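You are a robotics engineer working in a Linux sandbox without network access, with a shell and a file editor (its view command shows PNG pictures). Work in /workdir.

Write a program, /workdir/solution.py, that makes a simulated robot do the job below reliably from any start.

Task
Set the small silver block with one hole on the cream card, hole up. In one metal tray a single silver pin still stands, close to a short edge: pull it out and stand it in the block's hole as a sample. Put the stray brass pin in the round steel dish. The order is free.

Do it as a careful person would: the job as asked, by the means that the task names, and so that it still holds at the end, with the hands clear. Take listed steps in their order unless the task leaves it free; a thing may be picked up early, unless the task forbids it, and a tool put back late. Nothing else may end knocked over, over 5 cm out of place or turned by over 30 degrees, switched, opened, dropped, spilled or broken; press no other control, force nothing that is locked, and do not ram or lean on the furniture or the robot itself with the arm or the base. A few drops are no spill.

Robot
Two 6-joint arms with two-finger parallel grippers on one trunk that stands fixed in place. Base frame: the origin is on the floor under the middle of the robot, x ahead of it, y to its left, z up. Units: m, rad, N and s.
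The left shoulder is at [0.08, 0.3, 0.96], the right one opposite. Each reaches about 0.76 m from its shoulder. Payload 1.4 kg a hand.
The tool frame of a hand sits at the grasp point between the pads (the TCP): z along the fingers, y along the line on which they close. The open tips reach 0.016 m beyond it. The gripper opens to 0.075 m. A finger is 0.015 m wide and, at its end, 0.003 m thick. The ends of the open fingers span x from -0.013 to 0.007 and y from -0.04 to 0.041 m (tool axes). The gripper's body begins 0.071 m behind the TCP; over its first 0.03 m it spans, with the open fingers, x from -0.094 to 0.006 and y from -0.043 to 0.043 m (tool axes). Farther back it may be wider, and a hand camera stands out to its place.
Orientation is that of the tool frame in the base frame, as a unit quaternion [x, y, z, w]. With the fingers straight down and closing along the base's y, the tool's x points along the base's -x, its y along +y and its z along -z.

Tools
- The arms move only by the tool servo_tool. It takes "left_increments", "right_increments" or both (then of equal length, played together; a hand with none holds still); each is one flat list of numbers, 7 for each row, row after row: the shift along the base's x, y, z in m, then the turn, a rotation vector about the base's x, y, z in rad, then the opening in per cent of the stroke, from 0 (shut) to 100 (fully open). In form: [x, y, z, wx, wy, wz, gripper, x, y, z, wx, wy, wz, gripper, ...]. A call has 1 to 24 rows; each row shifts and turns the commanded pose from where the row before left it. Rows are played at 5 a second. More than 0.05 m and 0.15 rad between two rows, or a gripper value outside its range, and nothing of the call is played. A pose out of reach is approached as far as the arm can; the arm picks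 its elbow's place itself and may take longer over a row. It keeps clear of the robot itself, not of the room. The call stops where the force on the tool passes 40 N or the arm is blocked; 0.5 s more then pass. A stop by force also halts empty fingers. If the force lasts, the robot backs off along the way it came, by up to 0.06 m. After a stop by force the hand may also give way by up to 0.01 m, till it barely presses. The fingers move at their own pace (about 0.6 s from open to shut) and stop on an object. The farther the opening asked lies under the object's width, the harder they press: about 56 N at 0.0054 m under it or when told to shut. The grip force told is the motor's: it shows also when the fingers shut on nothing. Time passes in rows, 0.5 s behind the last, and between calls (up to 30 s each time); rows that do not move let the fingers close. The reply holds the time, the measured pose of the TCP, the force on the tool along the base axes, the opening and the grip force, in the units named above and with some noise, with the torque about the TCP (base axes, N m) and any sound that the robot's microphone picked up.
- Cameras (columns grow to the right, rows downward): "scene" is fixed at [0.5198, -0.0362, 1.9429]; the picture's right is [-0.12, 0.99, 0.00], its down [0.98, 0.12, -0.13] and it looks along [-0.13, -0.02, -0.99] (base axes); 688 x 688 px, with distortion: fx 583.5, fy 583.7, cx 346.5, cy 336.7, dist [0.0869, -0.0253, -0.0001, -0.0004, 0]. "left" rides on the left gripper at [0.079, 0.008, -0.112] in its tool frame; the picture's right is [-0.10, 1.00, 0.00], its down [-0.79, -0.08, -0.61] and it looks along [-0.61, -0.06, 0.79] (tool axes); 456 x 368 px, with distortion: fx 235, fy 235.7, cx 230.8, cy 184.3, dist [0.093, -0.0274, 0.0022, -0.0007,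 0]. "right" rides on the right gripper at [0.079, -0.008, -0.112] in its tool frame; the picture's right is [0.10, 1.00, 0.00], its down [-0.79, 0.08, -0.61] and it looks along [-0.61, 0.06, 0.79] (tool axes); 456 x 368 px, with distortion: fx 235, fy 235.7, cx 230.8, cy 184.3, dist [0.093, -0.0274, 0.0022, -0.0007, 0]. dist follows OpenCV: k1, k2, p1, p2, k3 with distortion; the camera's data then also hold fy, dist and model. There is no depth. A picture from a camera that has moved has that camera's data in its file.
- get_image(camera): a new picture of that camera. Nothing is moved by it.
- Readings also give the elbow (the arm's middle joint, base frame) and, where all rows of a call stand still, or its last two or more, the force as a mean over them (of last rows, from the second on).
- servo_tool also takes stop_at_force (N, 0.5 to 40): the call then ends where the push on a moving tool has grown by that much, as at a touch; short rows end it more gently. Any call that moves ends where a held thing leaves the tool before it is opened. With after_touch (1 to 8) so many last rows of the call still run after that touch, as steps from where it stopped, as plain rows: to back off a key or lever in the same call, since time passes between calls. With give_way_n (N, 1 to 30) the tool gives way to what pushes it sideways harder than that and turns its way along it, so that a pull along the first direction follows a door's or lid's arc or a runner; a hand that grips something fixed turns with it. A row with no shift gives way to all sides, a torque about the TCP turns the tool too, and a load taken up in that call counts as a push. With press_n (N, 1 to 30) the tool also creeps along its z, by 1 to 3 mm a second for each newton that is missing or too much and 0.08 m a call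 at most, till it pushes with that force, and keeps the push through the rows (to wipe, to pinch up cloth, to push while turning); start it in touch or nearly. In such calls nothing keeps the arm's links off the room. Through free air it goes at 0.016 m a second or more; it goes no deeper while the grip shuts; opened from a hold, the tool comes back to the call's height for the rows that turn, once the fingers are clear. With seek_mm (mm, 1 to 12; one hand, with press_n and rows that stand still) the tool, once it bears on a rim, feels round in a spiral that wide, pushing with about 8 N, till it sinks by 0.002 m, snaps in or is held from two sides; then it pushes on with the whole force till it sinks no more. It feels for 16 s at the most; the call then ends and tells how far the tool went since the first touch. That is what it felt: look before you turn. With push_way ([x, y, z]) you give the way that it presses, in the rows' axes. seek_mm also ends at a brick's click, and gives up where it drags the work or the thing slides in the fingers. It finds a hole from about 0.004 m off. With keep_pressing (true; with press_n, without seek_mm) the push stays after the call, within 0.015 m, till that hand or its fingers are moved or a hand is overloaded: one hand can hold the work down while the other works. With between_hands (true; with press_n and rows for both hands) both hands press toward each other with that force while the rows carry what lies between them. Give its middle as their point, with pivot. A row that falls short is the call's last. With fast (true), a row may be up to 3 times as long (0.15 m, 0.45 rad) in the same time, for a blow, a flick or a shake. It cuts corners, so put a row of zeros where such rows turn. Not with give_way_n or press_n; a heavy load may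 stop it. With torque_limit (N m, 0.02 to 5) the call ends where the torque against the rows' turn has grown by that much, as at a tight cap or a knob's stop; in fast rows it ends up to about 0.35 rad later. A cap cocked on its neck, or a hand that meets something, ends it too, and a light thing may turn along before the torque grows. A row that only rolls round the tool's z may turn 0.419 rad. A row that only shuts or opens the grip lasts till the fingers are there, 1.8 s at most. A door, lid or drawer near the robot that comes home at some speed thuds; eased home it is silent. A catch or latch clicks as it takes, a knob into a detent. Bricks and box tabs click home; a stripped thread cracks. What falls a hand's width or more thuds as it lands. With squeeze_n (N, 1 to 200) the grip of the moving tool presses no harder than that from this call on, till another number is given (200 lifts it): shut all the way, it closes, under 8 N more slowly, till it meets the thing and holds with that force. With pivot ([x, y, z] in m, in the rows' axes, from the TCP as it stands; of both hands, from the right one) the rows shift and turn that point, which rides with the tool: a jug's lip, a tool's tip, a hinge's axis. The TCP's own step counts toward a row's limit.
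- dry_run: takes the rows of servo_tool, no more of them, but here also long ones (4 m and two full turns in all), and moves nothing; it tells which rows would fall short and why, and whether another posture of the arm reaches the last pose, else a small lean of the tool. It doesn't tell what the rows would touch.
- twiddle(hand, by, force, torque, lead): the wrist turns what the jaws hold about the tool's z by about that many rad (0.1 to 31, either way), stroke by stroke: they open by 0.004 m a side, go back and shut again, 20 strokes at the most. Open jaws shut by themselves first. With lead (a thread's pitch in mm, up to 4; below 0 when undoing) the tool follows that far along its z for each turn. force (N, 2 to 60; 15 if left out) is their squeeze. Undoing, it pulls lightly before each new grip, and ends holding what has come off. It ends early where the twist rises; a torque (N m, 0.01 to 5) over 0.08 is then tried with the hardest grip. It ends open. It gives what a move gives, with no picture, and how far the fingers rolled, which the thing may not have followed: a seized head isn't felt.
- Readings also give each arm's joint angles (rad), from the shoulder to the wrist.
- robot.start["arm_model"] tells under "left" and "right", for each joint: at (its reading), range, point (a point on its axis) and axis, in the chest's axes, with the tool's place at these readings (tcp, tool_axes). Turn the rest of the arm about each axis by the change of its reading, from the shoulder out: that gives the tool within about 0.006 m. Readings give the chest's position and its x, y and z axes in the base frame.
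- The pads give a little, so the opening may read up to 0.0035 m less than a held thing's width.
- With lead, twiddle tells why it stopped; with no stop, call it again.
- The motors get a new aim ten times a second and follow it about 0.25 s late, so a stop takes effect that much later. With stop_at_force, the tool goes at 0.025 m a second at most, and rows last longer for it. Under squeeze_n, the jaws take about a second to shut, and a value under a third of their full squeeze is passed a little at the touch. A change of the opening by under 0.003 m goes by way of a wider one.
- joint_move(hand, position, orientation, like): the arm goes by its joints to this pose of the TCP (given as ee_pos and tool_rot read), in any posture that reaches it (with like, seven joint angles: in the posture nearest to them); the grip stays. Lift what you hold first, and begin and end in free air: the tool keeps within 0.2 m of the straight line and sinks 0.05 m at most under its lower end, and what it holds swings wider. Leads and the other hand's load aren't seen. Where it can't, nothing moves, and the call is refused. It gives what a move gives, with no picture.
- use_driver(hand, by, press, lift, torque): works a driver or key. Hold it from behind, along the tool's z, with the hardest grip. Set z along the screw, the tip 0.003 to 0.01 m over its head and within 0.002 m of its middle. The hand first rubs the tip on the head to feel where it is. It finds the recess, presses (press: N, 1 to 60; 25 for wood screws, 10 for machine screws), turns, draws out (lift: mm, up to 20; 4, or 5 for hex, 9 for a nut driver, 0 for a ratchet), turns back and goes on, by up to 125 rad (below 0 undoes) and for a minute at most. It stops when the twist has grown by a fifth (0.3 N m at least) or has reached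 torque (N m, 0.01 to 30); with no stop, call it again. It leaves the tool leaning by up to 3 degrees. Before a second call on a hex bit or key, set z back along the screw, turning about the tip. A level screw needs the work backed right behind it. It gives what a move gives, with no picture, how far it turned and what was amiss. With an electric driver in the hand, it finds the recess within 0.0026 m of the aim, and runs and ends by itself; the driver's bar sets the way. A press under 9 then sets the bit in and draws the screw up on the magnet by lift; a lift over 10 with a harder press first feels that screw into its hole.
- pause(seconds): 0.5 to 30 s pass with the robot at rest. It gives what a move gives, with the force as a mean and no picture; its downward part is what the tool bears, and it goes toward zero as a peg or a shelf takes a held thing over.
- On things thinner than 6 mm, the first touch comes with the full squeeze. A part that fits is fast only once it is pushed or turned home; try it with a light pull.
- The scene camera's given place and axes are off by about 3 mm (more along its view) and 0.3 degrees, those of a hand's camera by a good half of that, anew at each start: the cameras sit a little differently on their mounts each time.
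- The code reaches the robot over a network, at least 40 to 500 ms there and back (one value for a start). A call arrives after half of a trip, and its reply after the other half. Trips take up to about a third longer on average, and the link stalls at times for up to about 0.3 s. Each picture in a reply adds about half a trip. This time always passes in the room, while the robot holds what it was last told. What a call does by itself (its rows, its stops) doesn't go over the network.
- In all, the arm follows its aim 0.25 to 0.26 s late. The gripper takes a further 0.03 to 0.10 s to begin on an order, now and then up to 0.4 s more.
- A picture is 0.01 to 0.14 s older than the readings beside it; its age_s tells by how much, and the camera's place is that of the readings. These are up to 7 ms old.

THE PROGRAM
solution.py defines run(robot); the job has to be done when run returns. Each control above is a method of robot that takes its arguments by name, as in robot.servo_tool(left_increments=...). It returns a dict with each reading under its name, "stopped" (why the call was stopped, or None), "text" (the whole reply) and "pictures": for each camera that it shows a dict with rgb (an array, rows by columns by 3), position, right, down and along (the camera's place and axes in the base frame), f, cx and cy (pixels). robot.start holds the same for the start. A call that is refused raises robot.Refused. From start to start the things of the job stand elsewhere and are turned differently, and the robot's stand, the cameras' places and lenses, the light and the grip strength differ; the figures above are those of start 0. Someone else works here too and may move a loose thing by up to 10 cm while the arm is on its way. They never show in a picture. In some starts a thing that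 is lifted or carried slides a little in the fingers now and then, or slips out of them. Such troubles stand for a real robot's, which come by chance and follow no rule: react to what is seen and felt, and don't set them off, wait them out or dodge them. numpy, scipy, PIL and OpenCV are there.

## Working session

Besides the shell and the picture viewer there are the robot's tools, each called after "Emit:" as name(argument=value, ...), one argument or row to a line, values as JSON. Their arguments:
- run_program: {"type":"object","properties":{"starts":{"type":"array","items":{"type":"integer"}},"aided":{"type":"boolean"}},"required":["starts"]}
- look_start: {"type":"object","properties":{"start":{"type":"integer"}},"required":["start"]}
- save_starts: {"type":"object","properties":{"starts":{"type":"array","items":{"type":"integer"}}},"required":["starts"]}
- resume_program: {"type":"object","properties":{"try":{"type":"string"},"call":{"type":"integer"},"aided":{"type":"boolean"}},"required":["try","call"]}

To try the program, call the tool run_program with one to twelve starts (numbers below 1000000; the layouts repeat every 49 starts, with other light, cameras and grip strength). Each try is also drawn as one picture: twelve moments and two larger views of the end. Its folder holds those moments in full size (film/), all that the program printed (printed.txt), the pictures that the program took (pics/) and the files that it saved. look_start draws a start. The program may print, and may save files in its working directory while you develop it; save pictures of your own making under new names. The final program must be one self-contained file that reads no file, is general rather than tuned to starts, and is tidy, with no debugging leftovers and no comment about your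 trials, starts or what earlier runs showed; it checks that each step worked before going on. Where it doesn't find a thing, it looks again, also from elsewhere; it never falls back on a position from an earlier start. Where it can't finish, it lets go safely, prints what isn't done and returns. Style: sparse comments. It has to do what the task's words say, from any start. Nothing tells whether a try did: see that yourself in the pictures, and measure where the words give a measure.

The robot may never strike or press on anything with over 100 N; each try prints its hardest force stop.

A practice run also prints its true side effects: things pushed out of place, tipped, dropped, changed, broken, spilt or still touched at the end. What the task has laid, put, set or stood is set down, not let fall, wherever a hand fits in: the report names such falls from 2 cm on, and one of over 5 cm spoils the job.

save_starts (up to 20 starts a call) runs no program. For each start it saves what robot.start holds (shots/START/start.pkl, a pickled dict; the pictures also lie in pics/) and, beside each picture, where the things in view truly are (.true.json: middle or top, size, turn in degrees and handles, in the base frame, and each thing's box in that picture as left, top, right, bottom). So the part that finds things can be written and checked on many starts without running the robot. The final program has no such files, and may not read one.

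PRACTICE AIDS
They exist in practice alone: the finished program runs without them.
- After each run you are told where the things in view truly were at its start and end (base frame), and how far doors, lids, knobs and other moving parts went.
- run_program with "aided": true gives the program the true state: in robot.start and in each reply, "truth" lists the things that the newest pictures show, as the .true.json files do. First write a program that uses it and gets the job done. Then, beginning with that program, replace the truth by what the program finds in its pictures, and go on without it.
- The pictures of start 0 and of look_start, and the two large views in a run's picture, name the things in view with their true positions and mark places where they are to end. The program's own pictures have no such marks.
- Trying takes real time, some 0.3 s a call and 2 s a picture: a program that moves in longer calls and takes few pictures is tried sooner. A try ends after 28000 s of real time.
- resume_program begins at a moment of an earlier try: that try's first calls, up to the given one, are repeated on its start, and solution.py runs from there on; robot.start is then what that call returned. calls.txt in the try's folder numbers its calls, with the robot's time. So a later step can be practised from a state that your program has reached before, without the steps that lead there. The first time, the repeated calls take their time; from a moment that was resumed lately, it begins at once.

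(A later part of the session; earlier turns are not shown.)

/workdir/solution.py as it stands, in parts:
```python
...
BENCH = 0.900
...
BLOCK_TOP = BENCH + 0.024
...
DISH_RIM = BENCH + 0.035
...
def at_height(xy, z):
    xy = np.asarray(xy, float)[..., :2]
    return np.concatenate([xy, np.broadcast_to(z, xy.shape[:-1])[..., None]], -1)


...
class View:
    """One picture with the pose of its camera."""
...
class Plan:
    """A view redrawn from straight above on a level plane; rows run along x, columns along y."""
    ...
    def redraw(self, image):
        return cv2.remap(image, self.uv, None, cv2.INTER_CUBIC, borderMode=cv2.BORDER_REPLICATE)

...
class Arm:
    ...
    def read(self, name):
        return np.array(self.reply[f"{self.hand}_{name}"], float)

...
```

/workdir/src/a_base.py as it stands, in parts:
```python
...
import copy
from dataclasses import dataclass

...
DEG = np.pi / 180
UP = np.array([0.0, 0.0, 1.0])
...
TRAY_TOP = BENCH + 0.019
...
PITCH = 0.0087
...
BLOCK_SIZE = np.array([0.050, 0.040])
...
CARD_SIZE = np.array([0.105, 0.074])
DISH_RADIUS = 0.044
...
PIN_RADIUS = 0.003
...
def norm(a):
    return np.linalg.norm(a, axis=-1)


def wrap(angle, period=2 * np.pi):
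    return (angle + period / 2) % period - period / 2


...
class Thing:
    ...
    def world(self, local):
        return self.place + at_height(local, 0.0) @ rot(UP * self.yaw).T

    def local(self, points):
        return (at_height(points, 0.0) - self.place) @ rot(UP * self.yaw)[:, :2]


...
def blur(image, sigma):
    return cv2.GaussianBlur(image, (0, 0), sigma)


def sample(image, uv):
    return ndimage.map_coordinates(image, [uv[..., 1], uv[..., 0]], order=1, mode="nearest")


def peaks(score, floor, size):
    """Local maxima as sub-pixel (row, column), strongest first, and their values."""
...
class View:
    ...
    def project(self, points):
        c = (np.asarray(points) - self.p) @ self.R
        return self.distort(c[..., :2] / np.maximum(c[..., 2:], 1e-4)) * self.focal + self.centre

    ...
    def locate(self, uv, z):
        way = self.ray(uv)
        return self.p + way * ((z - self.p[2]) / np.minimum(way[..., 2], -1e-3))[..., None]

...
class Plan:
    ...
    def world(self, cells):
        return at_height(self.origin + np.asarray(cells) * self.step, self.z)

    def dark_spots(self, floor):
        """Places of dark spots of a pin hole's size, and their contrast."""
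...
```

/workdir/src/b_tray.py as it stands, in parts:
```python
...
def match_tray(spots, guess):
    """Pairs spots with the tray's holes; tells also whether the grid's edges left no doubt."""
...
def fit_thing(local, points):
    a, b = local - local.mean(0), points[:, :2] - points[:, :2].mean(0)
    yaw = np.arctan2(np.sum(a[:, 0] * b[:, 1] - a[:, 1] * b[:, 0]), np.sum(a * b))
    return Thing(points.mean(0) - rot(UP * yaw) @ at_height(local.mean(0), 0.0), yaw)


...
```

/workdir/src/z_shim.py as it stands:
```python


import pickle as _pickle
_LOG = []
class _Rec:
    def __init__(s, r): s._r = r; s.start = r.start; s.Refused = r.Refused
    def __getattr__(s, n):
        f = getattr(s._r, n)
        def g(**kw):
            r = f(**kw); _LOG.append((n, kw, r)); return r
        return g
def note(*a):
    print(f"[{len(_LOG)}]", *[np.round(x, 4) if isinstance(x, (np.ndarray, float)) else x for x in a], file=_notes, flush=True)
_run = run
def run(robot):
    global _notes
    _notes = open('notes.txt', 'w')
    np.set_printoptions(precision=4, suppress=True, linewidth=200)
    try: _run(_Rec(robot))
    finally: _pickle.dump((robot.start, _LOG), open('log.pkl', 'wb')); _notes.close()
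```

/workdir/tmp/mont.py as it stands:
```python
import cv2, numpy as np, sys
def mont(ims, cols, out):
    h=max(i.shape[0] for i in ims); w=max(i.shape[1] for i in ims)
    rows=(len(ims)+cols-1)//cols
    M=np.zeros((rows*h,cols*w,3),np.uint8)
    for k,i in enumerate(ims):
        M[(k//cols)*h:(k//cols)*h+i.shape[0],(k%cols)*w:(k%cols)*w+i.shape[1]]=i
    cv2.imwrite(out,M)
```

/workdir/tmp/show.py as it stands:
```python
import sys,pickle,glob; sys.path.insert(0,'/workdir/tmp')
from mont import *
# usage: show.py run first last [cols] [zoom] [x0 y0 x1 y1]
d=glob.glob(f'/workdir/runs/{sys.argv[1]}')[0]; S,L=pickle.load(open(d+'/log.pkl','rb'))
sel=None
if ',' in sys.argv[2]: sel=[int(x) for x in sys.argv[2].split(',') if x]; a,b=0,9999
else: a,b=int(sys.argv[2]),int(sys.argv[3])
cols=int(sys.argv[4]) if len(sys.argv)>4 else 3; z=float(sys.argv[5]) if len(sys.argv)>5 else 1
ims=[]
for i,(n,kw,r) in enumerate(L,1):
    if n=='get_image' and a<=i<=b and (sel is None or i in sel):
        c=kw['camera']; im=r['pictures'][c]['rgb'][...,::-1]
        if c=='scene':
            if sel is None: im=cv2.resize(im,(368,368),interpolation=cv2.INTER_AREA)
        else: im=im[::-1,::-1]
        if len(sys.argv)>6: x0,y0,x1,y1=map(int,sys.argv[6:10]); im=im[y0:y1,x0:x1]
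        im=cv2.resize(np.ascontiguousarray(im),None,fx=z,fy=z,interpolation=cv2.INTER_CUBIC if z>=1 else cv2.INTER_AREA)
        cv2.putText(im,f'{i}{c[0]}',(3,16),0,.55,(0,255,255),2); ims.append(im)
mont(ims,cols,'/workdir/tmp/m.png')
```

Emit:
run_program(
  starts=[0,7,1],
  aided=true,
)

```text
start 0: the program ran to its end; ended at 273 s after 93 calls; force stops 0; side effects: none; picture: runs/008_start0/film.png
truly, at the start (base frame, m): sample stand middle [0.615, -0.342, 0.912], turned -55.0 degrees; route card middle [0.484, -0.268, 0.9], turned -165.0 degrees; sample stand hole top [0.615, -0.342, 0.904], turned -55.0 degrees; brass pin middle [0.53, -0.012, 0.922], turned 0.0 degrees; steel dish middle [0.52, 0.211, 0.918], turned 27.0 degrees; oily pin middle [0.514, 0.224, 0.907], turned 119.0 degrees; oily pin middle [0.527, 0.198, 0.907], turned 114.0 degrees; outfeed pin tray middle [0.55, -0.042, 0.909], turned -90.0 degrees; vee block middle [0.69, 0.488, 0.914], turned -90.0 degrees
truly, at the end (base frame, m): sample stand middle [0.615, -0.342, 0.912], turned -55.0 degrees; route card middle [0.484, -0.268, 0.9], turned -165.0 degrees; sample stand hole top [0.615, -0.342, 0.904], turned -55.0 degrees; brass pin middle [0.53, -0.012, 0.922], turned 0.0 degrees; steel dish middle [0.52, 0.211, 0.918], turned 27.0 degrees; oily pin middle [0.514, 0.224, 0.907], turned 119.0 degrees; oily pin middle [0.527, 0.198, 0.907], turned 114.0 degrees; outfeed pin tray middle [0.55, -0.042, 0.909], turned -90.0 degrees; orange switch cable middle [0.813, -0.504, 1.069]; vee block middle [0.69, 0.488, 0.914], turned -90.0 degrees

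start 7: the program ran to its end; ended at 259 s after 93 calls; force stops 0; side effects: none; picture: runs/008_start7/film.png
truly, at the start (base frame, m): sample stand middle [0.507, -0.226, 0.912], turned 172.0 degrees; route card middle [0.426, -0.112, 0.9], turned 124.0 degrees; marked pin middle [0.476, -0.004, 0.923], turned -131.0 degrees; sample stand hole top [0.507, -0.226, 0.904], turned 172.0 degrees; brass pin middle [0.491, 0.1, 0.922], turned 0.0 degrees; steel dish middle [0.518, 0.313, 0.918], turned 131.0 degrees; oily pin middle [0.507, 0.304, 0.907], turned -136.0 degrees; oily pin middle [0.529, 0.323, 0.907], turned -142.0 degrees; outfeed pin tray middle [0.511, 0.07, 0.909], turned -90.0 degrees
truly, at the end (base frame, m): sample stand middle [0.507, -0.226, 0.912], turned 172.0 degrees; route card middle [0.426, -0.112, 0.9], turned 124.0 degrees; marked pin middle [0.476, -0.004, 0.923], turned -131.0 degrees; sample stand hole top [0.507, -0.226, 0.904], turned 172.0 degrees; brass pin middle [0.491, 0.1, 0.922], turned 0.0 degrees; steel dish middle [0.518, 0.313, 0.918], turned 131.0 degrees; oily pin middle [0.507, 0.304, 0.907], turned -136.0 degrees; oily pin middle [0.529, 0.323, 0.907], turned -142.0 degrees; outfeed pin tray middle [0.511, 0.07, 0.909], turned -90.0 degrees; orange switch cable middle [0.813, -0.504, 1.069]

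start 1: the program ran to its end; ended at 258 s after 93 calls; force stops 0; side effects: none; picture: runs/008_start1/film.png
truly, at the start (base frame, m): sample stand middle [0.508, -0.438, 0.912], turned 154.0 degrees; route card middle [0.685, -0.305, 0.9], turned -148.0 degrees; marked pin middle [0.565, -0.135, 0.923], turned -131.0 degrees; sample stand hole top [0.508, -0.438, 0.904], turned 154.0 degrees; brass pin middle [0.58, -0.031, 0.922], turned 0.0 degrees; steel dish middle [0.679, 0.177, 0.918], turned 4.0 degrees; oily pin middle [0.678, 0.191, 0.907], turned 97.0 degrees; oily pin middle [0.68, 0.162, 0.907], turned 91.0 degrees
truly, at the end (base frame, m): sample stand middle [0.508, -0.438, 0.912], turned 154.0 degrees; route card middle [0.681, -0.362, 0.9], turned -148.0 degrees; marked pin middle [0.565, -0.135, 0.923], turned -131.0 degrees; brass pin middle [0.58, -0.031, 0.922], turned 0.0 degrees; steel dish middle [0.679, 0.177, 0.918], turned 4.0 degrees; outfeed pin tray middle [0.6, -0.061, 0.909], turned -90.0 degrees; orange switch cable middle [0.863, -0.504, 1.069]; oily pin middle [0.678, 0.191, 0.907], turned 97.0 degrees; oily pin middle [0.68, 0.162, 0.907], turned 91.0 degrees
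```

```bash
cd /workdir; cat runs/008*/notes.txt
```

```text
[2] posture [-0.0154 18.9763 86.9495 44.0778 89.9944 -0.0176]
[11] plain [-1.17 -0.5  -0.3 ] [0.94 0.43 1.33] [-0.4 -2.7  4.2  0.5  1.9 -0.4] [1.1 5.3 6.2 3.7 0.6 1.2]
[20] again [-0.8  -0.68  1.08] [0.51 0.51 0.64] [-2.7 -7.8  7.8 -5.  -3.8 -2.8] [1.5 2.1 3.1 1.2 2.5 2.7]
[29] dith1 [ 0.38  0.95 -2.16] [0.47 0.27 0.5 ] [ 2.8  5.2  0.4 -1.8  2.6  3.7] [0.9 2.  3.2 2.3 1.6 2.4]
[38] dith2 [-0.23  1.09 -2.67] [0.37 0.37 1.18] [ 2.5  2.3  6.5 -5.7  1.1  4. ] [0.8 1.5 5.  4.9 2.1 2.6]
[47] dith3 [-0.51  1.05 -2.53] [0.43 0.14 0.47] [ 1.9  0.9  7.9 -6.1 -0.4  3.4] [1.  2.4 2.5 2.  2.3 1. ]
[48] posture [-0.013  46.9315 43.0988 59.9733 89.9956 -0.0155]
[57] plain [-0.49  1.32 -1.91] [0.53 0.49 3.11] [  2.5  -7.3  21.  -13.9   1.4   4.4] [ 1.2  9.1 11.4  7.3  1.3  1.2]
[66] again [-0.54 -0.8   1.85] [0.65 0.43 1.16] [ -4.1 -12.9  17.7 -11.4  -8.8  -1. ] [ 1.2  6.3 11.5  6.4  2.5  1.1]
[75] dith1 [ 0.1   0.67 -3.05] [0.74 0.39 3.02] [ 0.5  0.6 10.4 -8.2 -1.2  4.5] [0.9 6.  7.8 3.5 2.1 2.3]
[84] dith2 [ 0.64  0.31 -2.39] [0.49 0.28 2.13] [-1.   1.2  7.6 -8.5 -3.9  4.4] [0.8 2.4 6.7 3.6 1.4 1.9]
[93] dith3 [ 0.77  0.54 -2.55] [0.33 0.44 0.82] [ -0.1  -1.   12.5 -12.8  -2.6   4.2] [1.1 2.9 5.6 3.5 2.3 2. ]
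[2] posture [-0.0137 18.9876 86.9508 44.0587 89.9922 -0.0206]
[11] plain [-1.23  0.36  1.48] [1.02 0.55 0.82] [-0.8 -3.6 -1.6  6.8 -4.6 -1. ] [1.4 4.9 6.6 4.2 0.9 1.9]
[20] again [-1.14 -0.68  1.39] [0.69 0.62 0.45] [ -2.6 -10.5  10.6  -6.5  -3.6  -3. ] [1.6 3.1 5.  4.5 2.2 2.3]
[29] dith1 [-0.28  1.38 -1.62] [0.8  0.48 0.99] [ 2.1  3.6 -0.1  1.4 -1.9  2.7] [1.2 2.3 3.5 4.4 1.3 2.1]
[38] dith2 [-0.42  1.42 -1.84] [0.43 0.42 1.  ] [ 2.9  2.3  2.9 -1.1  0.4  4.6] [1.2 3.8 5.8 5.1 1.9 1.6]
[47] dith3 [-0.42  1.68 -1.92] [0.43 0.28 0.6 ] [ 2.   0.8  5.9 -4.3 -3.7  3.9] [0.9 1.3 3.3 3.5 1.1 1.4]
[48] posture [-0.0102 46.9607 43.0632 59.9731 89.9939 -0.0175]
[57] plain [-0.32  2.63  0.39] [0.62 0.44 5.24] [ 3.2 -5.5  9.1 -5.7 -3.8  5.9] [ 0.9  9.6 11.2  6.8  0.5  1. ]
[66] again [-0.59 -0.78  3.11] [0.61 0.4  1.24] [ -3.8 -15.2  17.4 -11.1  -7.9  -0.7] [0.6 2.2 6.2 3.4 1.5 1.5]
[75] dith1 [ 0.33  1.19 -1.09] [0.5  0.68 3.64] [ 0.7  1.3  2.  -3.  -3.8  4. ] [1.2 5.  9.5 5.5 1.7 2.1]
[84] dith2 [ 0.67  1.14 -0.86] [0.59 0.25 2.49] [ 0.4  3.5 -2.8 -0.7 -4.7  3.5] [ 0.5  3.2 10.5  6.8  1.4  1.2]
[93] dith3 [ 0.5   0.99 -1.81] [0.39 0.39 2.47] [-0.4 -0.6  8.6 -8.7 -6.2  4. ] [ 0.8  4.9 10.2  7.1  1.7  1.4]
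[2] posture [-0.0307 18.9906 86.9741 44.0438 89.9861 -0.0248]
[11] plain [-2.29  0.39 -0.5 ] [1.32 0.35 0.71] [ 0.1 -3.1  4.   5.6 -2.2 -0.7] [0.9 5.3 6.7 3.5 0.5 1.3]
[20] again [-0.86 -1.26  1.32] [0.32 0.11 0.53] [-4.5 -9.9 10.3 -7.4 -5.3 -3.9] [0.8 2.5 2.5 2.  2.  2. ]
[29] dith1 [-0.13  0.76 -1.92] [0.26 0.32 0.66] [ 1.9  3.   2.5 -1.9  1.1  2.3] [1.3 2.4 3.1 3.7 1.7 1.4]
[38] dith2 [-0.05  1.33 -2.35] [0.49 0.42 0.87] [ 1.9  1.9  6.2 -6.2 -2.   3.6] [1.5 1.7 4.4 3.1 2.5 2.3]
[47] dith3 [-0.57  1.08 -2.34] [0.19 0.44 0.24] [  2.1  -2.4  12.6 -10.9  -0.4   2.6] [1.1 1.6 3.4 3.7 0.9 1.3]
[48] posture [-0.0248 46.9283 43.1611 59.9191 89.9891 -0.0198]
[57] plain [-0.6   2.09 -0.27] [0.38 0.3  3.13] [  3.5  -8.8  17.5 -10.9   0.1   4.6] [0.6 6.9 8.4 6.7 0.5 1.4]
[66] again [-1.38 -1.51  1.16] [0.75 0.52 1.28] [ -4.6 -18.4  29.8 -17.1  -6.5  -2.4] [1.4 3.7 6.7 2.9 2.6 1.1]
[75] dith1 [ 0.18  0.58 -1.48] [0.53 0.33 1.78] [ 0.4 -2.5 10.6 -8.8 -1.3  3.5] [0.7 3.3 7.9 4.5 2.  0.7]
[84] dith2 [ 0.25  0.22 -3.07] [0.34 0.34 1.99] [ -1.   -1.1  14.  -11.7  -4.    2.6] [0.8 4.2 6.5 4.4 2.2 1.8]
[93] dith3 [ 0.5   0.13 -1.45] [0.3  0.22 1.99] [ -1.8  -4.   14.  -12.9  -6.2   1.7] [0.6 3.6 7.5 5.5 1.4 1.6]
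```

```bash
cd /workdir
cat > tmp/lib.py <<'E'
import glob,pickle,json,sys,time
sys.path.insert(0,'/workdir/tmp')
from mont import mont
def note(*a):
    if VERBOSE: print(*a)
VERBOSE=False
for _f in sorted(glob.glob('/workdir/src/[a-y]*.py')): exec(compile(open(_f).read(),_f,'exec'))
np.set_printoptions(precision=2,suppress=True,linewidth=200)
def shot(s):
    S=pickle.load(open(f'/workdir/shots/{s}/start.pkl','rb'))
    L=json.load(open(f'/workdir/shots/{s}/pics/000_scene.true.json'))['things']
    T={x['name']:x for x in L}; T['oily']=[x for x in L if x['name']=='oily pin']
    return S,T
def runlog(r): return pickle.load(open(glob.glob(f'/workdir/runs/{r}')[0]+'/log.pkl','rb'))
E
cat > tmp/s1.py <<'E'
from lib import *
ims=[]
for s in range(24,48):
    S,T=shot(s); v=View(S['pictures']['scene'])
    for n,z in(('sample stand',BLOCK_TOP),('route card',BENCH),('steel dish',DISH_RIM)):
        P=Plan(v,at_height(T[n]['centre'],z),0.075,0.001); im=np.clip(P.redraw(v.rgb),0,255).astype(np.uint8)[...,::-1].copy()
        if z==BLOCK_TOP: cv2.putText(im,str(s),(2,14),0,.5,(0,0,255),1)
        ims.append(im)
mont(ims,9,'/workdir/tmp/m.png')
E
python3 tmp/s1.py
```

```text
(no output)
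```

View /workdir/tmp/m.png

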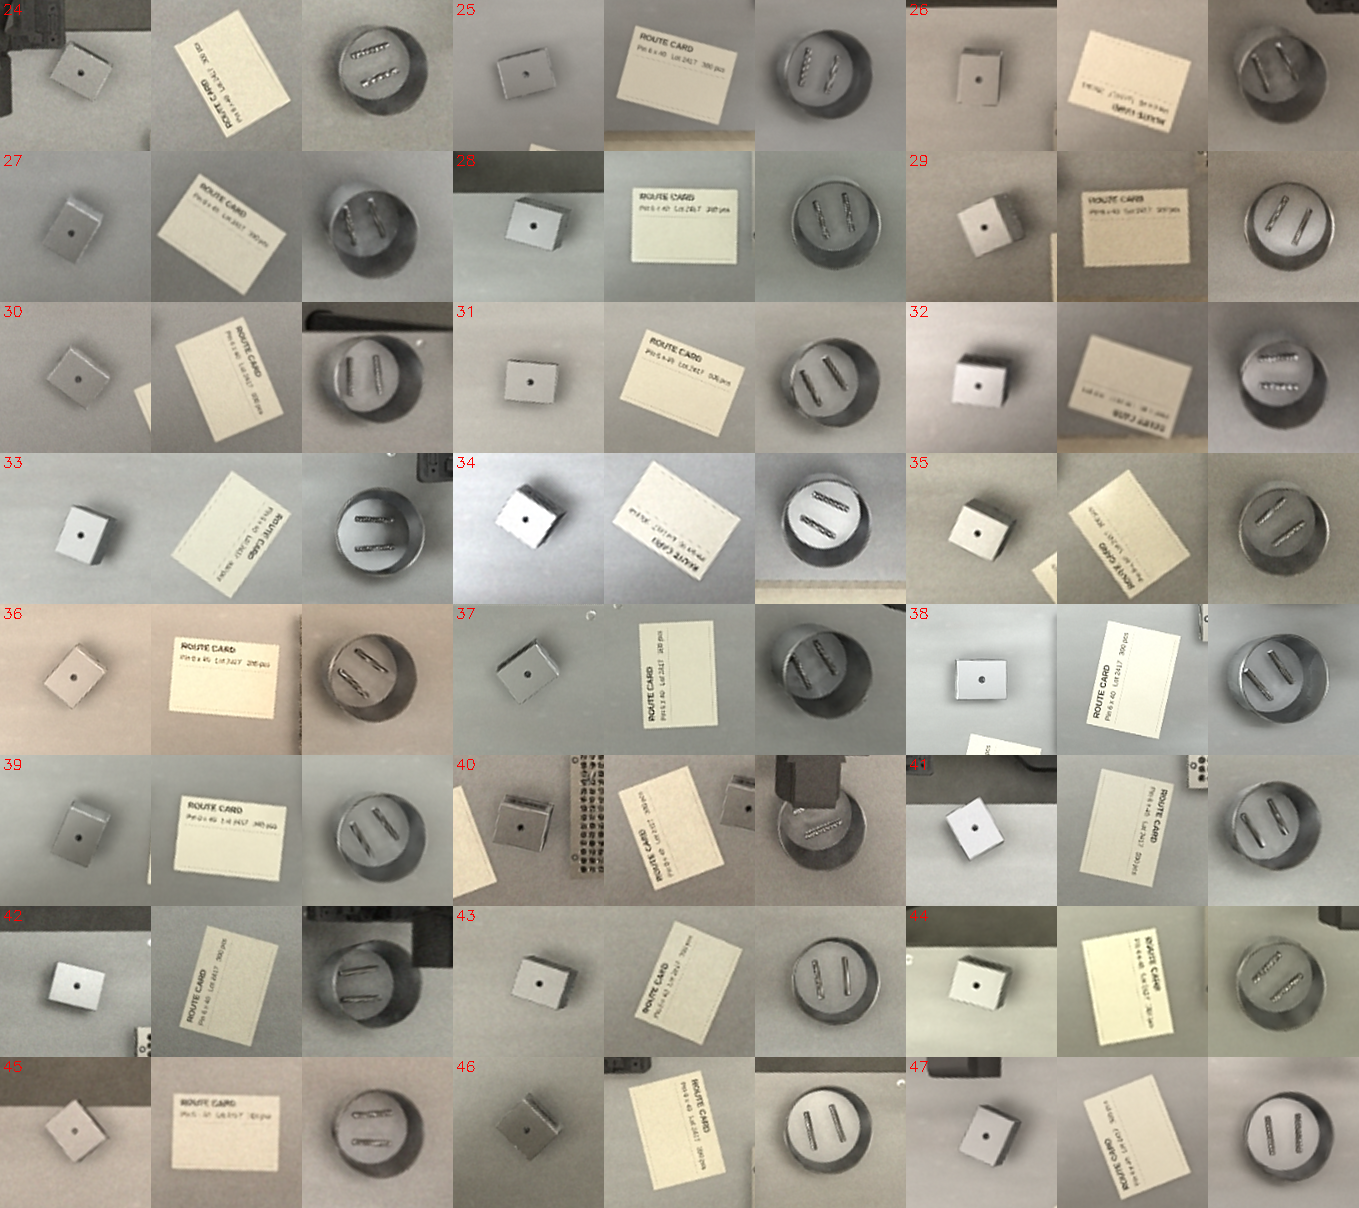

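```bash
cd /workdir; cat > src/c_find.py <<'E'
# ---------------------------------------------------------------- outlines

def rectangle(size, pieces=(1, 1)):
    """Anticlockwise edge pieces, each as its two ends."""
    corners = np.array([[-1, -1], [1, -1], [1, 1], [-1, 1], [-1, -1]]) * size / 2
    stops = np.concatenate([np.linspace(corners[i], corners[i + 1], pieces[i % 2], endpoint=False)
                            for i in range(4)])
    return np.stack([stops, np.roll(stops, -1, 0)], 1)


def ring(radius, count):
    angles = np.arange(count) * 2 * np.pi / count
    return radius * np.c_[np.cos(angles), np.sin(angles)]


def circle(radius, pieces):
    stops = ring(radius * (1 + (np.pi / pieces) ** 2 / 3), pieces)
    return np.stack([stops, np.roll(stops, -1, 0)], 1)


def yellowness(view):
    red, green, blue = np.moveaxis(view.rgb + 12, -1, 0)
    return np.log((red + green) / (2 * blue))


def edge_strength(view, pieces, image=None):
    """How plainly a step or a thin line runs along each piece; nan where the piece is hidden."""
    ends = view.project(pieces)
    along = ends[..., 1, :] - ends[..., 0, :]
    across = along[..., ::-1] * [1, -1] / (norm(along)[..., None] + 1e-9)
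    uv = ends[..., :1, :] + np.linspace(0.08, 0.92, 10)[:, None] * along[..., None, :]
    offsets = np.arange(-3, 3.1, 0.75)
    strip = uv[..., None, :] + offsets[:, None] * across[..., None, None, :]
    profile = sample(view.shade if image is None else image, strip).mean(-2)
    window = np.exp(-offsets ** 2 / 4)
    wave = np.exp(1j * offsets)
    gabor = window * (wave - wave @ window / window.sum())
    strength = np.abs(profile @ gabor) / np.abs(gabor.imag).sum() * 2
    return np.where(sample(view.free, uv).min(-1) > 0.99, strength, np.nan)


def support(strength, scale=0.1):
    return np.nan_to_num(strength / (strength + scale), nan=0.25).mean(-1)


def climb(score, steps):
    """The offsets from zero, searched with these first steps, at which the score is highest."""
    simplex = np.vstack([np.zeros(len(steps)), np.eye(len(steps))]) - 0.25
    found = minimize(lambda x: -score(x * steps), simplex[0], method="Nelder-Mead",
                     options={"initial_simplex": simplex, "xatol": 0.03, "fatol": 1e-3, "maxfev": 250})
    return found.x * steps, -found.fun


def shifted(thing, x):
    return Thing(thing.place + [x[0], x[1], 0.0], thing.yaw + (x[2] if len(x) > 2 else 0.0))


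def block_edges(view, block):
    top = block.world(rectangle(BLOCK_SIZE, (2, 2)))
    facing = np.sum(np.cross(top[:, 1] - top[:, 0], UP) * (view.p - top[:, 0]), 1) > 0.2 * norm(view.p - block.place)
    drop = UP * (BLOCK_TOP - BENCH)
    edges = [top, top[facing] - drop]
    if view.p[2] - block.place[2] < 0.8 * norm(view.p - block.place):
        corners = top[::2, 0][facing[::2] | np.roll(facing[::2], 1)]
        edges.append(np.stack([corners, corners - drop], 1))
    return np.concatenate(edges)


def top_marks(view, block):
    """How much the middle of the block's top stands out, and how uneven the rest of it is."""
    around = np.concatenate([ring(radius, 16) for radius in (0.010, 0.0125, 0.015)])
    middle = np.concatenate([ring(radius, 8) for radius in (0.001, 0.0025, 0.004)])
    shade = sample(view.shade, view.project(block.world(around)))
    plane = np.linalg.lstsq(at_height(around, 1.0), shade, rcond=None)[0]
    mark = np.abs(sample(view.shade, view.project(block.world(middle))) - plane[2])
    return np.sort(mark)[-4:].mean(), np.percentile(np.abs(shade - at_height(around, 1.0) @ plane), 75)


class Scene:
    """What the overhead camera shows of the bench."""

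    STEP = 0.002
    TURNS = 24

    def __init__(self, picture):
        self.view = View(picture)
        self.plan = Plan(self.view, np.array([0.55, -0.05, TRAY_TOP]), [0.28, 0.63], self.STEP)

    def lines(self, image):
        """For each direction, the step in the image across a short line, left side minus right."""
        image = blur(image, 0.7)
        down, right = np.gradient(image)
        maps = []
        for angle in np.arange(self.TURNS) * np.pi / self.TURNS:
            c, s = np.cos(angle), np.sin(angle)
            x, y = np.mgrid[-6:7, -6:7]
            kernel = np.exp(-(y * c - x * s) ** 2 / 0.8) * (np.hypot(x, y) < 6.2)
            maps.append(3 * cv2.filter2D((c * right - s * down).astype(np.float32), -1, kernel / kernel.sum()))
        return np.array(maps + [-m for m in maps])

    def search(self, maps, pieces, z, turns, count):
        """The likeliest places of an outline."""
        scores = np.zeros((turns, *maps.shape[1:]), np.float32)
        for turn, score in enumerate(scores):
            for a, b in Thing(np.zeros(3), turn * np.pi / self.TURNS).world(pieces)[..., :2]:
                way = round(np.arctan2(*(b - a)[::-1]) / np.pi * self.TURNS) % len(maps)
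                score += np.roll(maps[way], -np.round((a + b) / 2 / self.STEP).astype(int), (0, 1))
        cells = peaks(scores.max(0) * self.plan.free, 0, 5)[0][:count]
        yaws = scores.argmax(0)[tuple(np.round(cells).astype(int).T)] * np.pi / self.TURNS
        return [Thing(*found) for found in zip(self.view.locate(self.view.project(self.plan.world(cells)), z), yaws)]

    @cached_property
    def edges(self):
        strength = np.abs(self.lines(self.plan.shade)[:self.TURNS])
        strength = np.maximum(strength - 0.5 * strength.max(0), 0) * 2
        strength = np.array([cv2.dilate(m, np.ones((2, 2))) for m in strength])
        return strength / (strength + 0.08)

    @cached_property
    def spots(self):
        return Plan(self.view, self.plan.points.mean((0, 1)), [0.28, 0.63], 0.001).dark_spots(0.03)[0]

    @cached_property
    def tray(self):
        spots = self.spots
        tree = cKDTree(spots)
        spots = spots[tree.query_ball_point(spots, 2.5 * PITCH, return_length=True) >= 7]
        pairs = cKDTree(spots).query_pairs(1.15 * PITCH, output_type="ndarray")
        links = spots[pairs[:, 0]] - spots[pairs[:, 1]]
        yaw = np.angle(np.sum(np.exp(4j * np.arctan2(links[:, 1], links[:, 0])))) / 4
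        matches = [match_tray(spots, Thing(np.zeros(3), yaw + turn)) for turn in (0, np.pi / 2)]
        matches = [m for m in matches if m and m[2] and len(m[0]) > 170]
        return fit_thing(*max(matches, key=lambda m: len(m[0]))[:2]) if matches else None

    @cached_property
    def block(self):
        view, best = self.view, (0.0, None)
        for guess in self.search(self.edges, rectangle(BLOCK_SIZE, (2, 2)), BLOCK_TOP, self.TURNS, 30):
            if top_marks(view, guess)[1] > 0.12:
                continue
            x, score = climb(lambda x: support(edge_strength(view, block_edges(view, shifted(guess, x)))),
                             np.array([0.002, 0.002, 0.08]))
            block = shifted(guess, x)
            mark, rough = top_marks(view, block)
            note("  block?", block.place, score, mark, rough)
            if score > 0.3 and mark > 0.1 + 3 * rough and score > best[0]:
                best = score, block
        return best[1]

    @cached_property
    def card(self):
        view, best = self.view, (0.0, None)
        tint = yellowness(view) + 0.25 * view.shade
        steps = np.maximum(self.lines(self.plan.redraw(tint)), 0)
        outline = rectangle(CARD_SIZE, (4, 3))
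        for guess in self.search(steps / (steps + 0.06), outline, BENCH, self.TURNS, 4):
            x, score = climb(lambda x: support(edge_strength(view, shifted(guess, x).world(outline), tint), 0.06),
                             np.array([0.002, 0.002, 0.05]))
            card = shifted(guess, x)
            inner, outer = (sample(blur(yellowness(view), 1.2), view.project(card.world(rectangle(size, (4, 3)).mean(1))))
                            for size in (CARD_SIZE - 0.009, CARD_SIZE + 0.009))
            note("  card?", card.place, score, np.percentile(inner - outer, 35))
            if score > 0.35 and np.percentile(inner - outer, 35) > 0.02 and score > best[0]:
                best = score, card
        return best[1]

    @cached_property
    def dish(self):
        view, best = self.view, (0.0, None)
        for guess in self.search(self.edges, circle(DISH_RADIUS, 16), DISH_RIM, 1, 10):
            x, score = climb(lambda x: support(edge_strength(view, shifted(guess, x).world(circle(DISH_RADIUS, 20)))),
                             np.array([0.002, 0.002]))
            dish = shifted(guess, x)
            inner, outer = (np.log(np.median([sample(c, view.project(dish.world(ring(radius, 24)))) + 12
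                                              for c in np.moveaxis(view.rgb, -1, 0)], 1))
                            for radius in (0.03, 0.062))
            note("  dish?", dish.place, score, np.ptp(inner - outer))
            if score > 0.45 and np.ptp(inner - outer) < 0.3 and score > best[0]:
                best = score, dish
        return best[1]

    @cached_property
    def brass(self):
        return find_brass(self.view, self.plan.points.mean((0, 1)) + UP * PIN_RADIUS, [0.28, 0.63], 0.001)


def find_brass(view, centre, half, step):
    """The brass pin lying with its axis at the height of `centre`."""
    plan = Plan(view, centre, half, step)
    tint = blur(plan.redraw(yellowness(view)), 0.0008 / step)
    tint = (tint - np.median(tint[plan.free])) * plan.free if plan.free.any() else tint * 0
    redness = plan.redraw(np.log((view.rgb[..., 0] + 12) / (view.rgb[..., 1] + 12)))
    redness -= np.median(redness)
    labels, _ = ndimage.label(tint > 0.25)
    best = 0.0, None
    for label, box in enumerate(ndimage.find_objects(labels), 1):
        patch = tint[box] * (labels[box] == label)
        core = patch > 0.45 * np.percentile(patch[patch > 0], 90)
        points = plan.points[box][core]
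        if len(points) * step ** 2 < 6e-5:
            continue
        axis = np.linalg.svd(points - points.mean(0), full_matrices=False)[2][0]
        pin = Thing(points.mean(0), np.arctan2(axis[1], axis[0]))
        low, high = np.percentile(pin.local(points), [1, 99], axis=0)
        length, width = high - low
        strength = patch[core].mean()
        note("  brass?", pin.place, length * 1e3, width * 1e3, strength, redness[box][core].mean())
        if 0.022 < length < 0.056 and width < 0.022 and redness[box][core].mean() < 0.55 * strength and strength > best[0]:
            best = strength, Thing(pin.world([(low[0] + high[0]) / 2, 0]), pin.yaw)
    return best[1]


E
sed -i 's/^from dataclasses import dataclass/from dataclasses import dataclass\nfrom functools import cached_property/' src/a_base.py
cat > tmp/s2.py <<'E'
import lib
from lib import *
ss=[int(a) for a in sys.argv[1:]] or range(60); lib.VERBOSE=len(ss)<4
E={}
for s in ss:
    S,T=shot(s); t0=time.time(); sc=Scene(S['pictures']['scene']); out=[]
    T['tray']={'centre':np.array(T['brass pin']['centre'])+[.02,-.03,0],'yaw':0}; T['brass pin']['yaw']=90
    e0=np.zeros(2)
    for a,n in(('tray','tray'),('block','sample stand'),('card','route card'),('dish','steel dish'),('brass','brass pin')):
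        o=getattr(sc,a)
        if o is None: out.append(a+' NONE'); continue
        e=(o.place-T[n]['centre'])[:2]*1e3-e0; y=0 if a=='dish' else wrap(o.yaw/DEG-T[n]['yaw'],180)
        if a=='tray': e0=e
        if (norm(e)>6 and a!='tray') or norm(e)>15 or abs(y)>4: out.append(f'{a} {e} {y:.0f}')
        else: E.setdefault(a,[]).append([*e,y])
    if out: print(s,out)
print(time.time()-t0)
for a in E: print(a,len(E[a]),np.sqrt(np.mean(np.square(E[a]),0)))
E
python3 tmp/s2.py
```

```text
0 ['block NONE', 'card [ 85.56 165.11] -15']
1 ['block NONE']
2 ['block NONE']
3 ['block NONE']
5 ['block NONE']
6 ['block NONE']
7 ['block NONE']
8 ['block NONE']
9 ['block NONE']
10 ['block NONE']
11 ['block NONE']
12 ['block NONE']
13 ['block NONE', 'card NONE']
15 ['block NONE']
16 ['block NONE', 'card NONE']
17 ['block NONE']
18 ['block NONE']
19 ['block NONE']
20 ['block NONE']
21 ['card NONE']
22 ['block NONE']
23 ['block NONE']
24 ['block NONE']
25 ['block NONE']
26 ['block NONE', 'brass [287.41  53.3 ] -2']
27 ['block NONE']
28 ['block NONE']
30 ['block NONE']
31 ['block NONE', 'brass [ 268.06 -497.9 ] 30']
33 ['block NONE']
34 ['block NONE']
36 ['block NONE', 'card NONE', 'brass [ 256.78 -503.72] 37']
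37 ['block NONE']
38 ['block NONE', 'card [-90.47 106.62] 12']
39 ['block NONE']
40 ['block NONE']
41 ['block NONE']
42 ['block NONE']
43 ['block NONE']
45 ['card NONE']
46 ['block NONE']
47 ['block NONE']
48 ['block NONE']
49 ['block NONE']
50 ['block NONE']
51 ['dish [ 7.19 -6.7 ] 0']
52 ['block NONE', 'brass [ 243.12 -637.76] 35']
54 ['block NONE']
55 ['block NONE']
56 ['block NONE']
57 ['block NONE']
58 ['block NONE']
59 ['block NONE']
0.8521316051483154
tray 60 [4.21 4.52 0.17]
dish 59 [1.01 1.2  0.  ]
brass 56 [0.83 0.34 0.55]
card 53 [0.91 0.95 0.32]
block 10 [0.9  1.42 0.33]
```

```bash
cd /workdir; cat > tmp/s3.py <<'E'
import lib
from lib import *
for s in (0,1,2,13,25,27,36,46):
    S,T=shot(s); sc=Scene(S['pictures']['scene']); v=sc.view
    off=at_height(sc.tray.place-(np.array(T['brass pin']['centre'])+[.02,-.03,0]),0)
    b=Thing(at_height(T['sample stand']['centre'],BLOCK_TOP)+off,T['sample stand']['yaw']*DEG)
    G=sc.search(sc.edges, rectangle(BLOCK_SIZE, (2, 2)), BLOCK_TOP, sc.TURNS, 3000)
    r=[i for i,g in enumerate(G) if norm(g.place-b.place)<0.006]
    x,score=climb(lambda x: support(edge_strength(v, block_edges(v, shifted(b, x)))),np.array([0.002, 0.002, 0.08]))
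    print(s,r,G[0].place,x*1e3,round(score,2),np.array(top_marks(v,shifted(b,x))),edge_strength(v, block_edges(v, shifted(b, x))))
E
python3 tmp/s3.py; python3 tmp/s2.py 0 13 36 | grep -v "block?\|dish?"
```

```text
0 [98] [0.56 0.02 0.92] [ -0.18   2.62 -18.29] 0.64 [1.14 0.01] [0.09 0.11 0.11 0.11 0.36 0.48 0.28 0.29]
1 [48] [ 0.65 -0.12  0.92] [ 0.8   0.86 -2.7 ] 0.74 [1.67 0.01] [0.71 0.76 0.59 0.55 0.19 0.15 0.16 0.14]
2 [56] [0.56 0.13 0.92] [-1.43  1.56 -8.22] 0.74 [1.75 0.  ] [0.21 0.17 0.35 0.51 0.55 0.65 0.16 0.21]
13 [60] [0.59 0.07 0.92] [ 1.31 -0.5   2.68] 0.72 [1.16 0.  ] [0.29 0.33 0.38 0.39 0.21 0.23 0.2  0.17]
25 [90] [0.51 0.04 0.92] [-1.19 -0.89  5.28] 0.58 [0.73 0.01] [0.28 0.26 0.2  0.19 0.12 0.15 0.06 0.05]
27 [178] [0.6  0.1  0.92] [  0.87  -1.69 -11.21] 0.54 [0.79 0.01] [0.11 0.11 0.26 0.23 0.1  0.06 0.07 0.12]
36 [70] [0.54 0.04 0.92] [-0.63  2.66  2.92] 0.69 [0.86 0.01] [0.17 0.24 0.22 0.17 0.17 0.28 0.31 0.27]
46 [85] [0.58 0.02 0.92] [-0.25  0.46 75.78] 0.59 [0.61 0.02] [0.45 0.31 0.06 0.1  0.14 0.13 0.18 0.08]
  card? [ 0.48 -0.27  0.9 ] 0.4890828546402343 0.015575657
  card? [ 0.56 -0.11  0.9 ] 0.49990646072382583 0.024502795
  card? [ 0.56 -0.    0.9 ] 0.5115238932908828 0.0036451356
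  card? [0.56 0.01 0.9 ] 0.47755269559486685 0.016793186
  brass? [ 0.52 -0.02  0.92] 36.999823085850224 8.072983598189053 0.4634811 0.1385384
  brass? [0.72 0.54 0.92] 27.000432906636515 4.03916517549158 0.5762557 0.90464336
0 ['block NONE', 'card [ 85.56 165.11] -15']
  card? [ 0.57 -0.05  0.9 ] 0.5753911770793795 0.018085523
  card? [ 0.43 -0.16  0.9 ] 0.46206309070384616 -0.0058275815
  card? [0.56 0.07 0.9 ] 0.5190021880482822 -0.0046942425
  card? [ 0.56 -0.03  0.9 ] 0.5663787068234918 0.0058190506
  brass? [0.53 0.04 0.92] 37.99649461384798 7.0732530480866345 0.37619233 0.117650285
13 ['block NONE', 'card NONE']
  card? [ 0.54 -0.19  0.9 ] 0.46257750193837477 0.0020437243
  card? [ 0.53 -0.08  0.9 ] 0.42261016937200907 0.0153078055
  card? [ 0.57 -0.08  0.9 ] 0.4241860039503872 0.010888793
  card? [ 0.79 -0.36  0.9 ] 0.3528935042834348 -0.014370738
  brass? [0.53 0.01 0.92] 38.18573924050241 13.246032363585927 0.58146185 0.15296298
  brass? [ 0.79 -0.44  0.92] 65.00245072746225 2.871007005723179 0.27270955 0.12169963
  brass? [ 0.79 -0.5   0.92] 25.46599611419437 5.398101521124554 0.7589833 0.32390606
  brass? [ 0.79 -0.46  0.92] 20.484286886533575 14.543797647923727 0.25552985 0.10803517
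  brass? [ 0.82 -0.06  0.92] 499.7399346517433 3.1655394853705974 0.33441067 0.16867816
  brass? [0.82 0.29 0.92] 32.99139946864829 2.1209566536400706 0.29241717 0.15174267
36 ['block NONE', 'card NONE', 'brass [ 256.78 -503.72] 37']
1.039494276046753
tray 3 [4.79 4.69 0.12]
dish 3 [0.51 1.49 0.  ]
brass 2 [0.94 0.31 0.27]
```

```bash
cd /workdir; cat > tmp/s3.py <<'E'
import lib
from lib import *
ims=[]
for s in (0,13,16,21,36,45,1,34):
    S,T=shot(s); sc=Scene(S['pictures']['scene']); v=sc.view
    P=Plan(v,at_height(T['route card']['centre'],BENCH),0.09,0.001)
    y=P.redraw(yellowness(v)); y=np.clip((y-np.median(y))*600+100,0,255).astype(np.uint8)
    ims+= [np.clip(P.redraw(v.rgb),0,255).astype(np.uint8)[...,::-1], np.dstack([y]*3)]
mont(ims,8,'/workdir/tmp/m.png')
E
python3 tmp/s3.py
```

```text
(no output)
```

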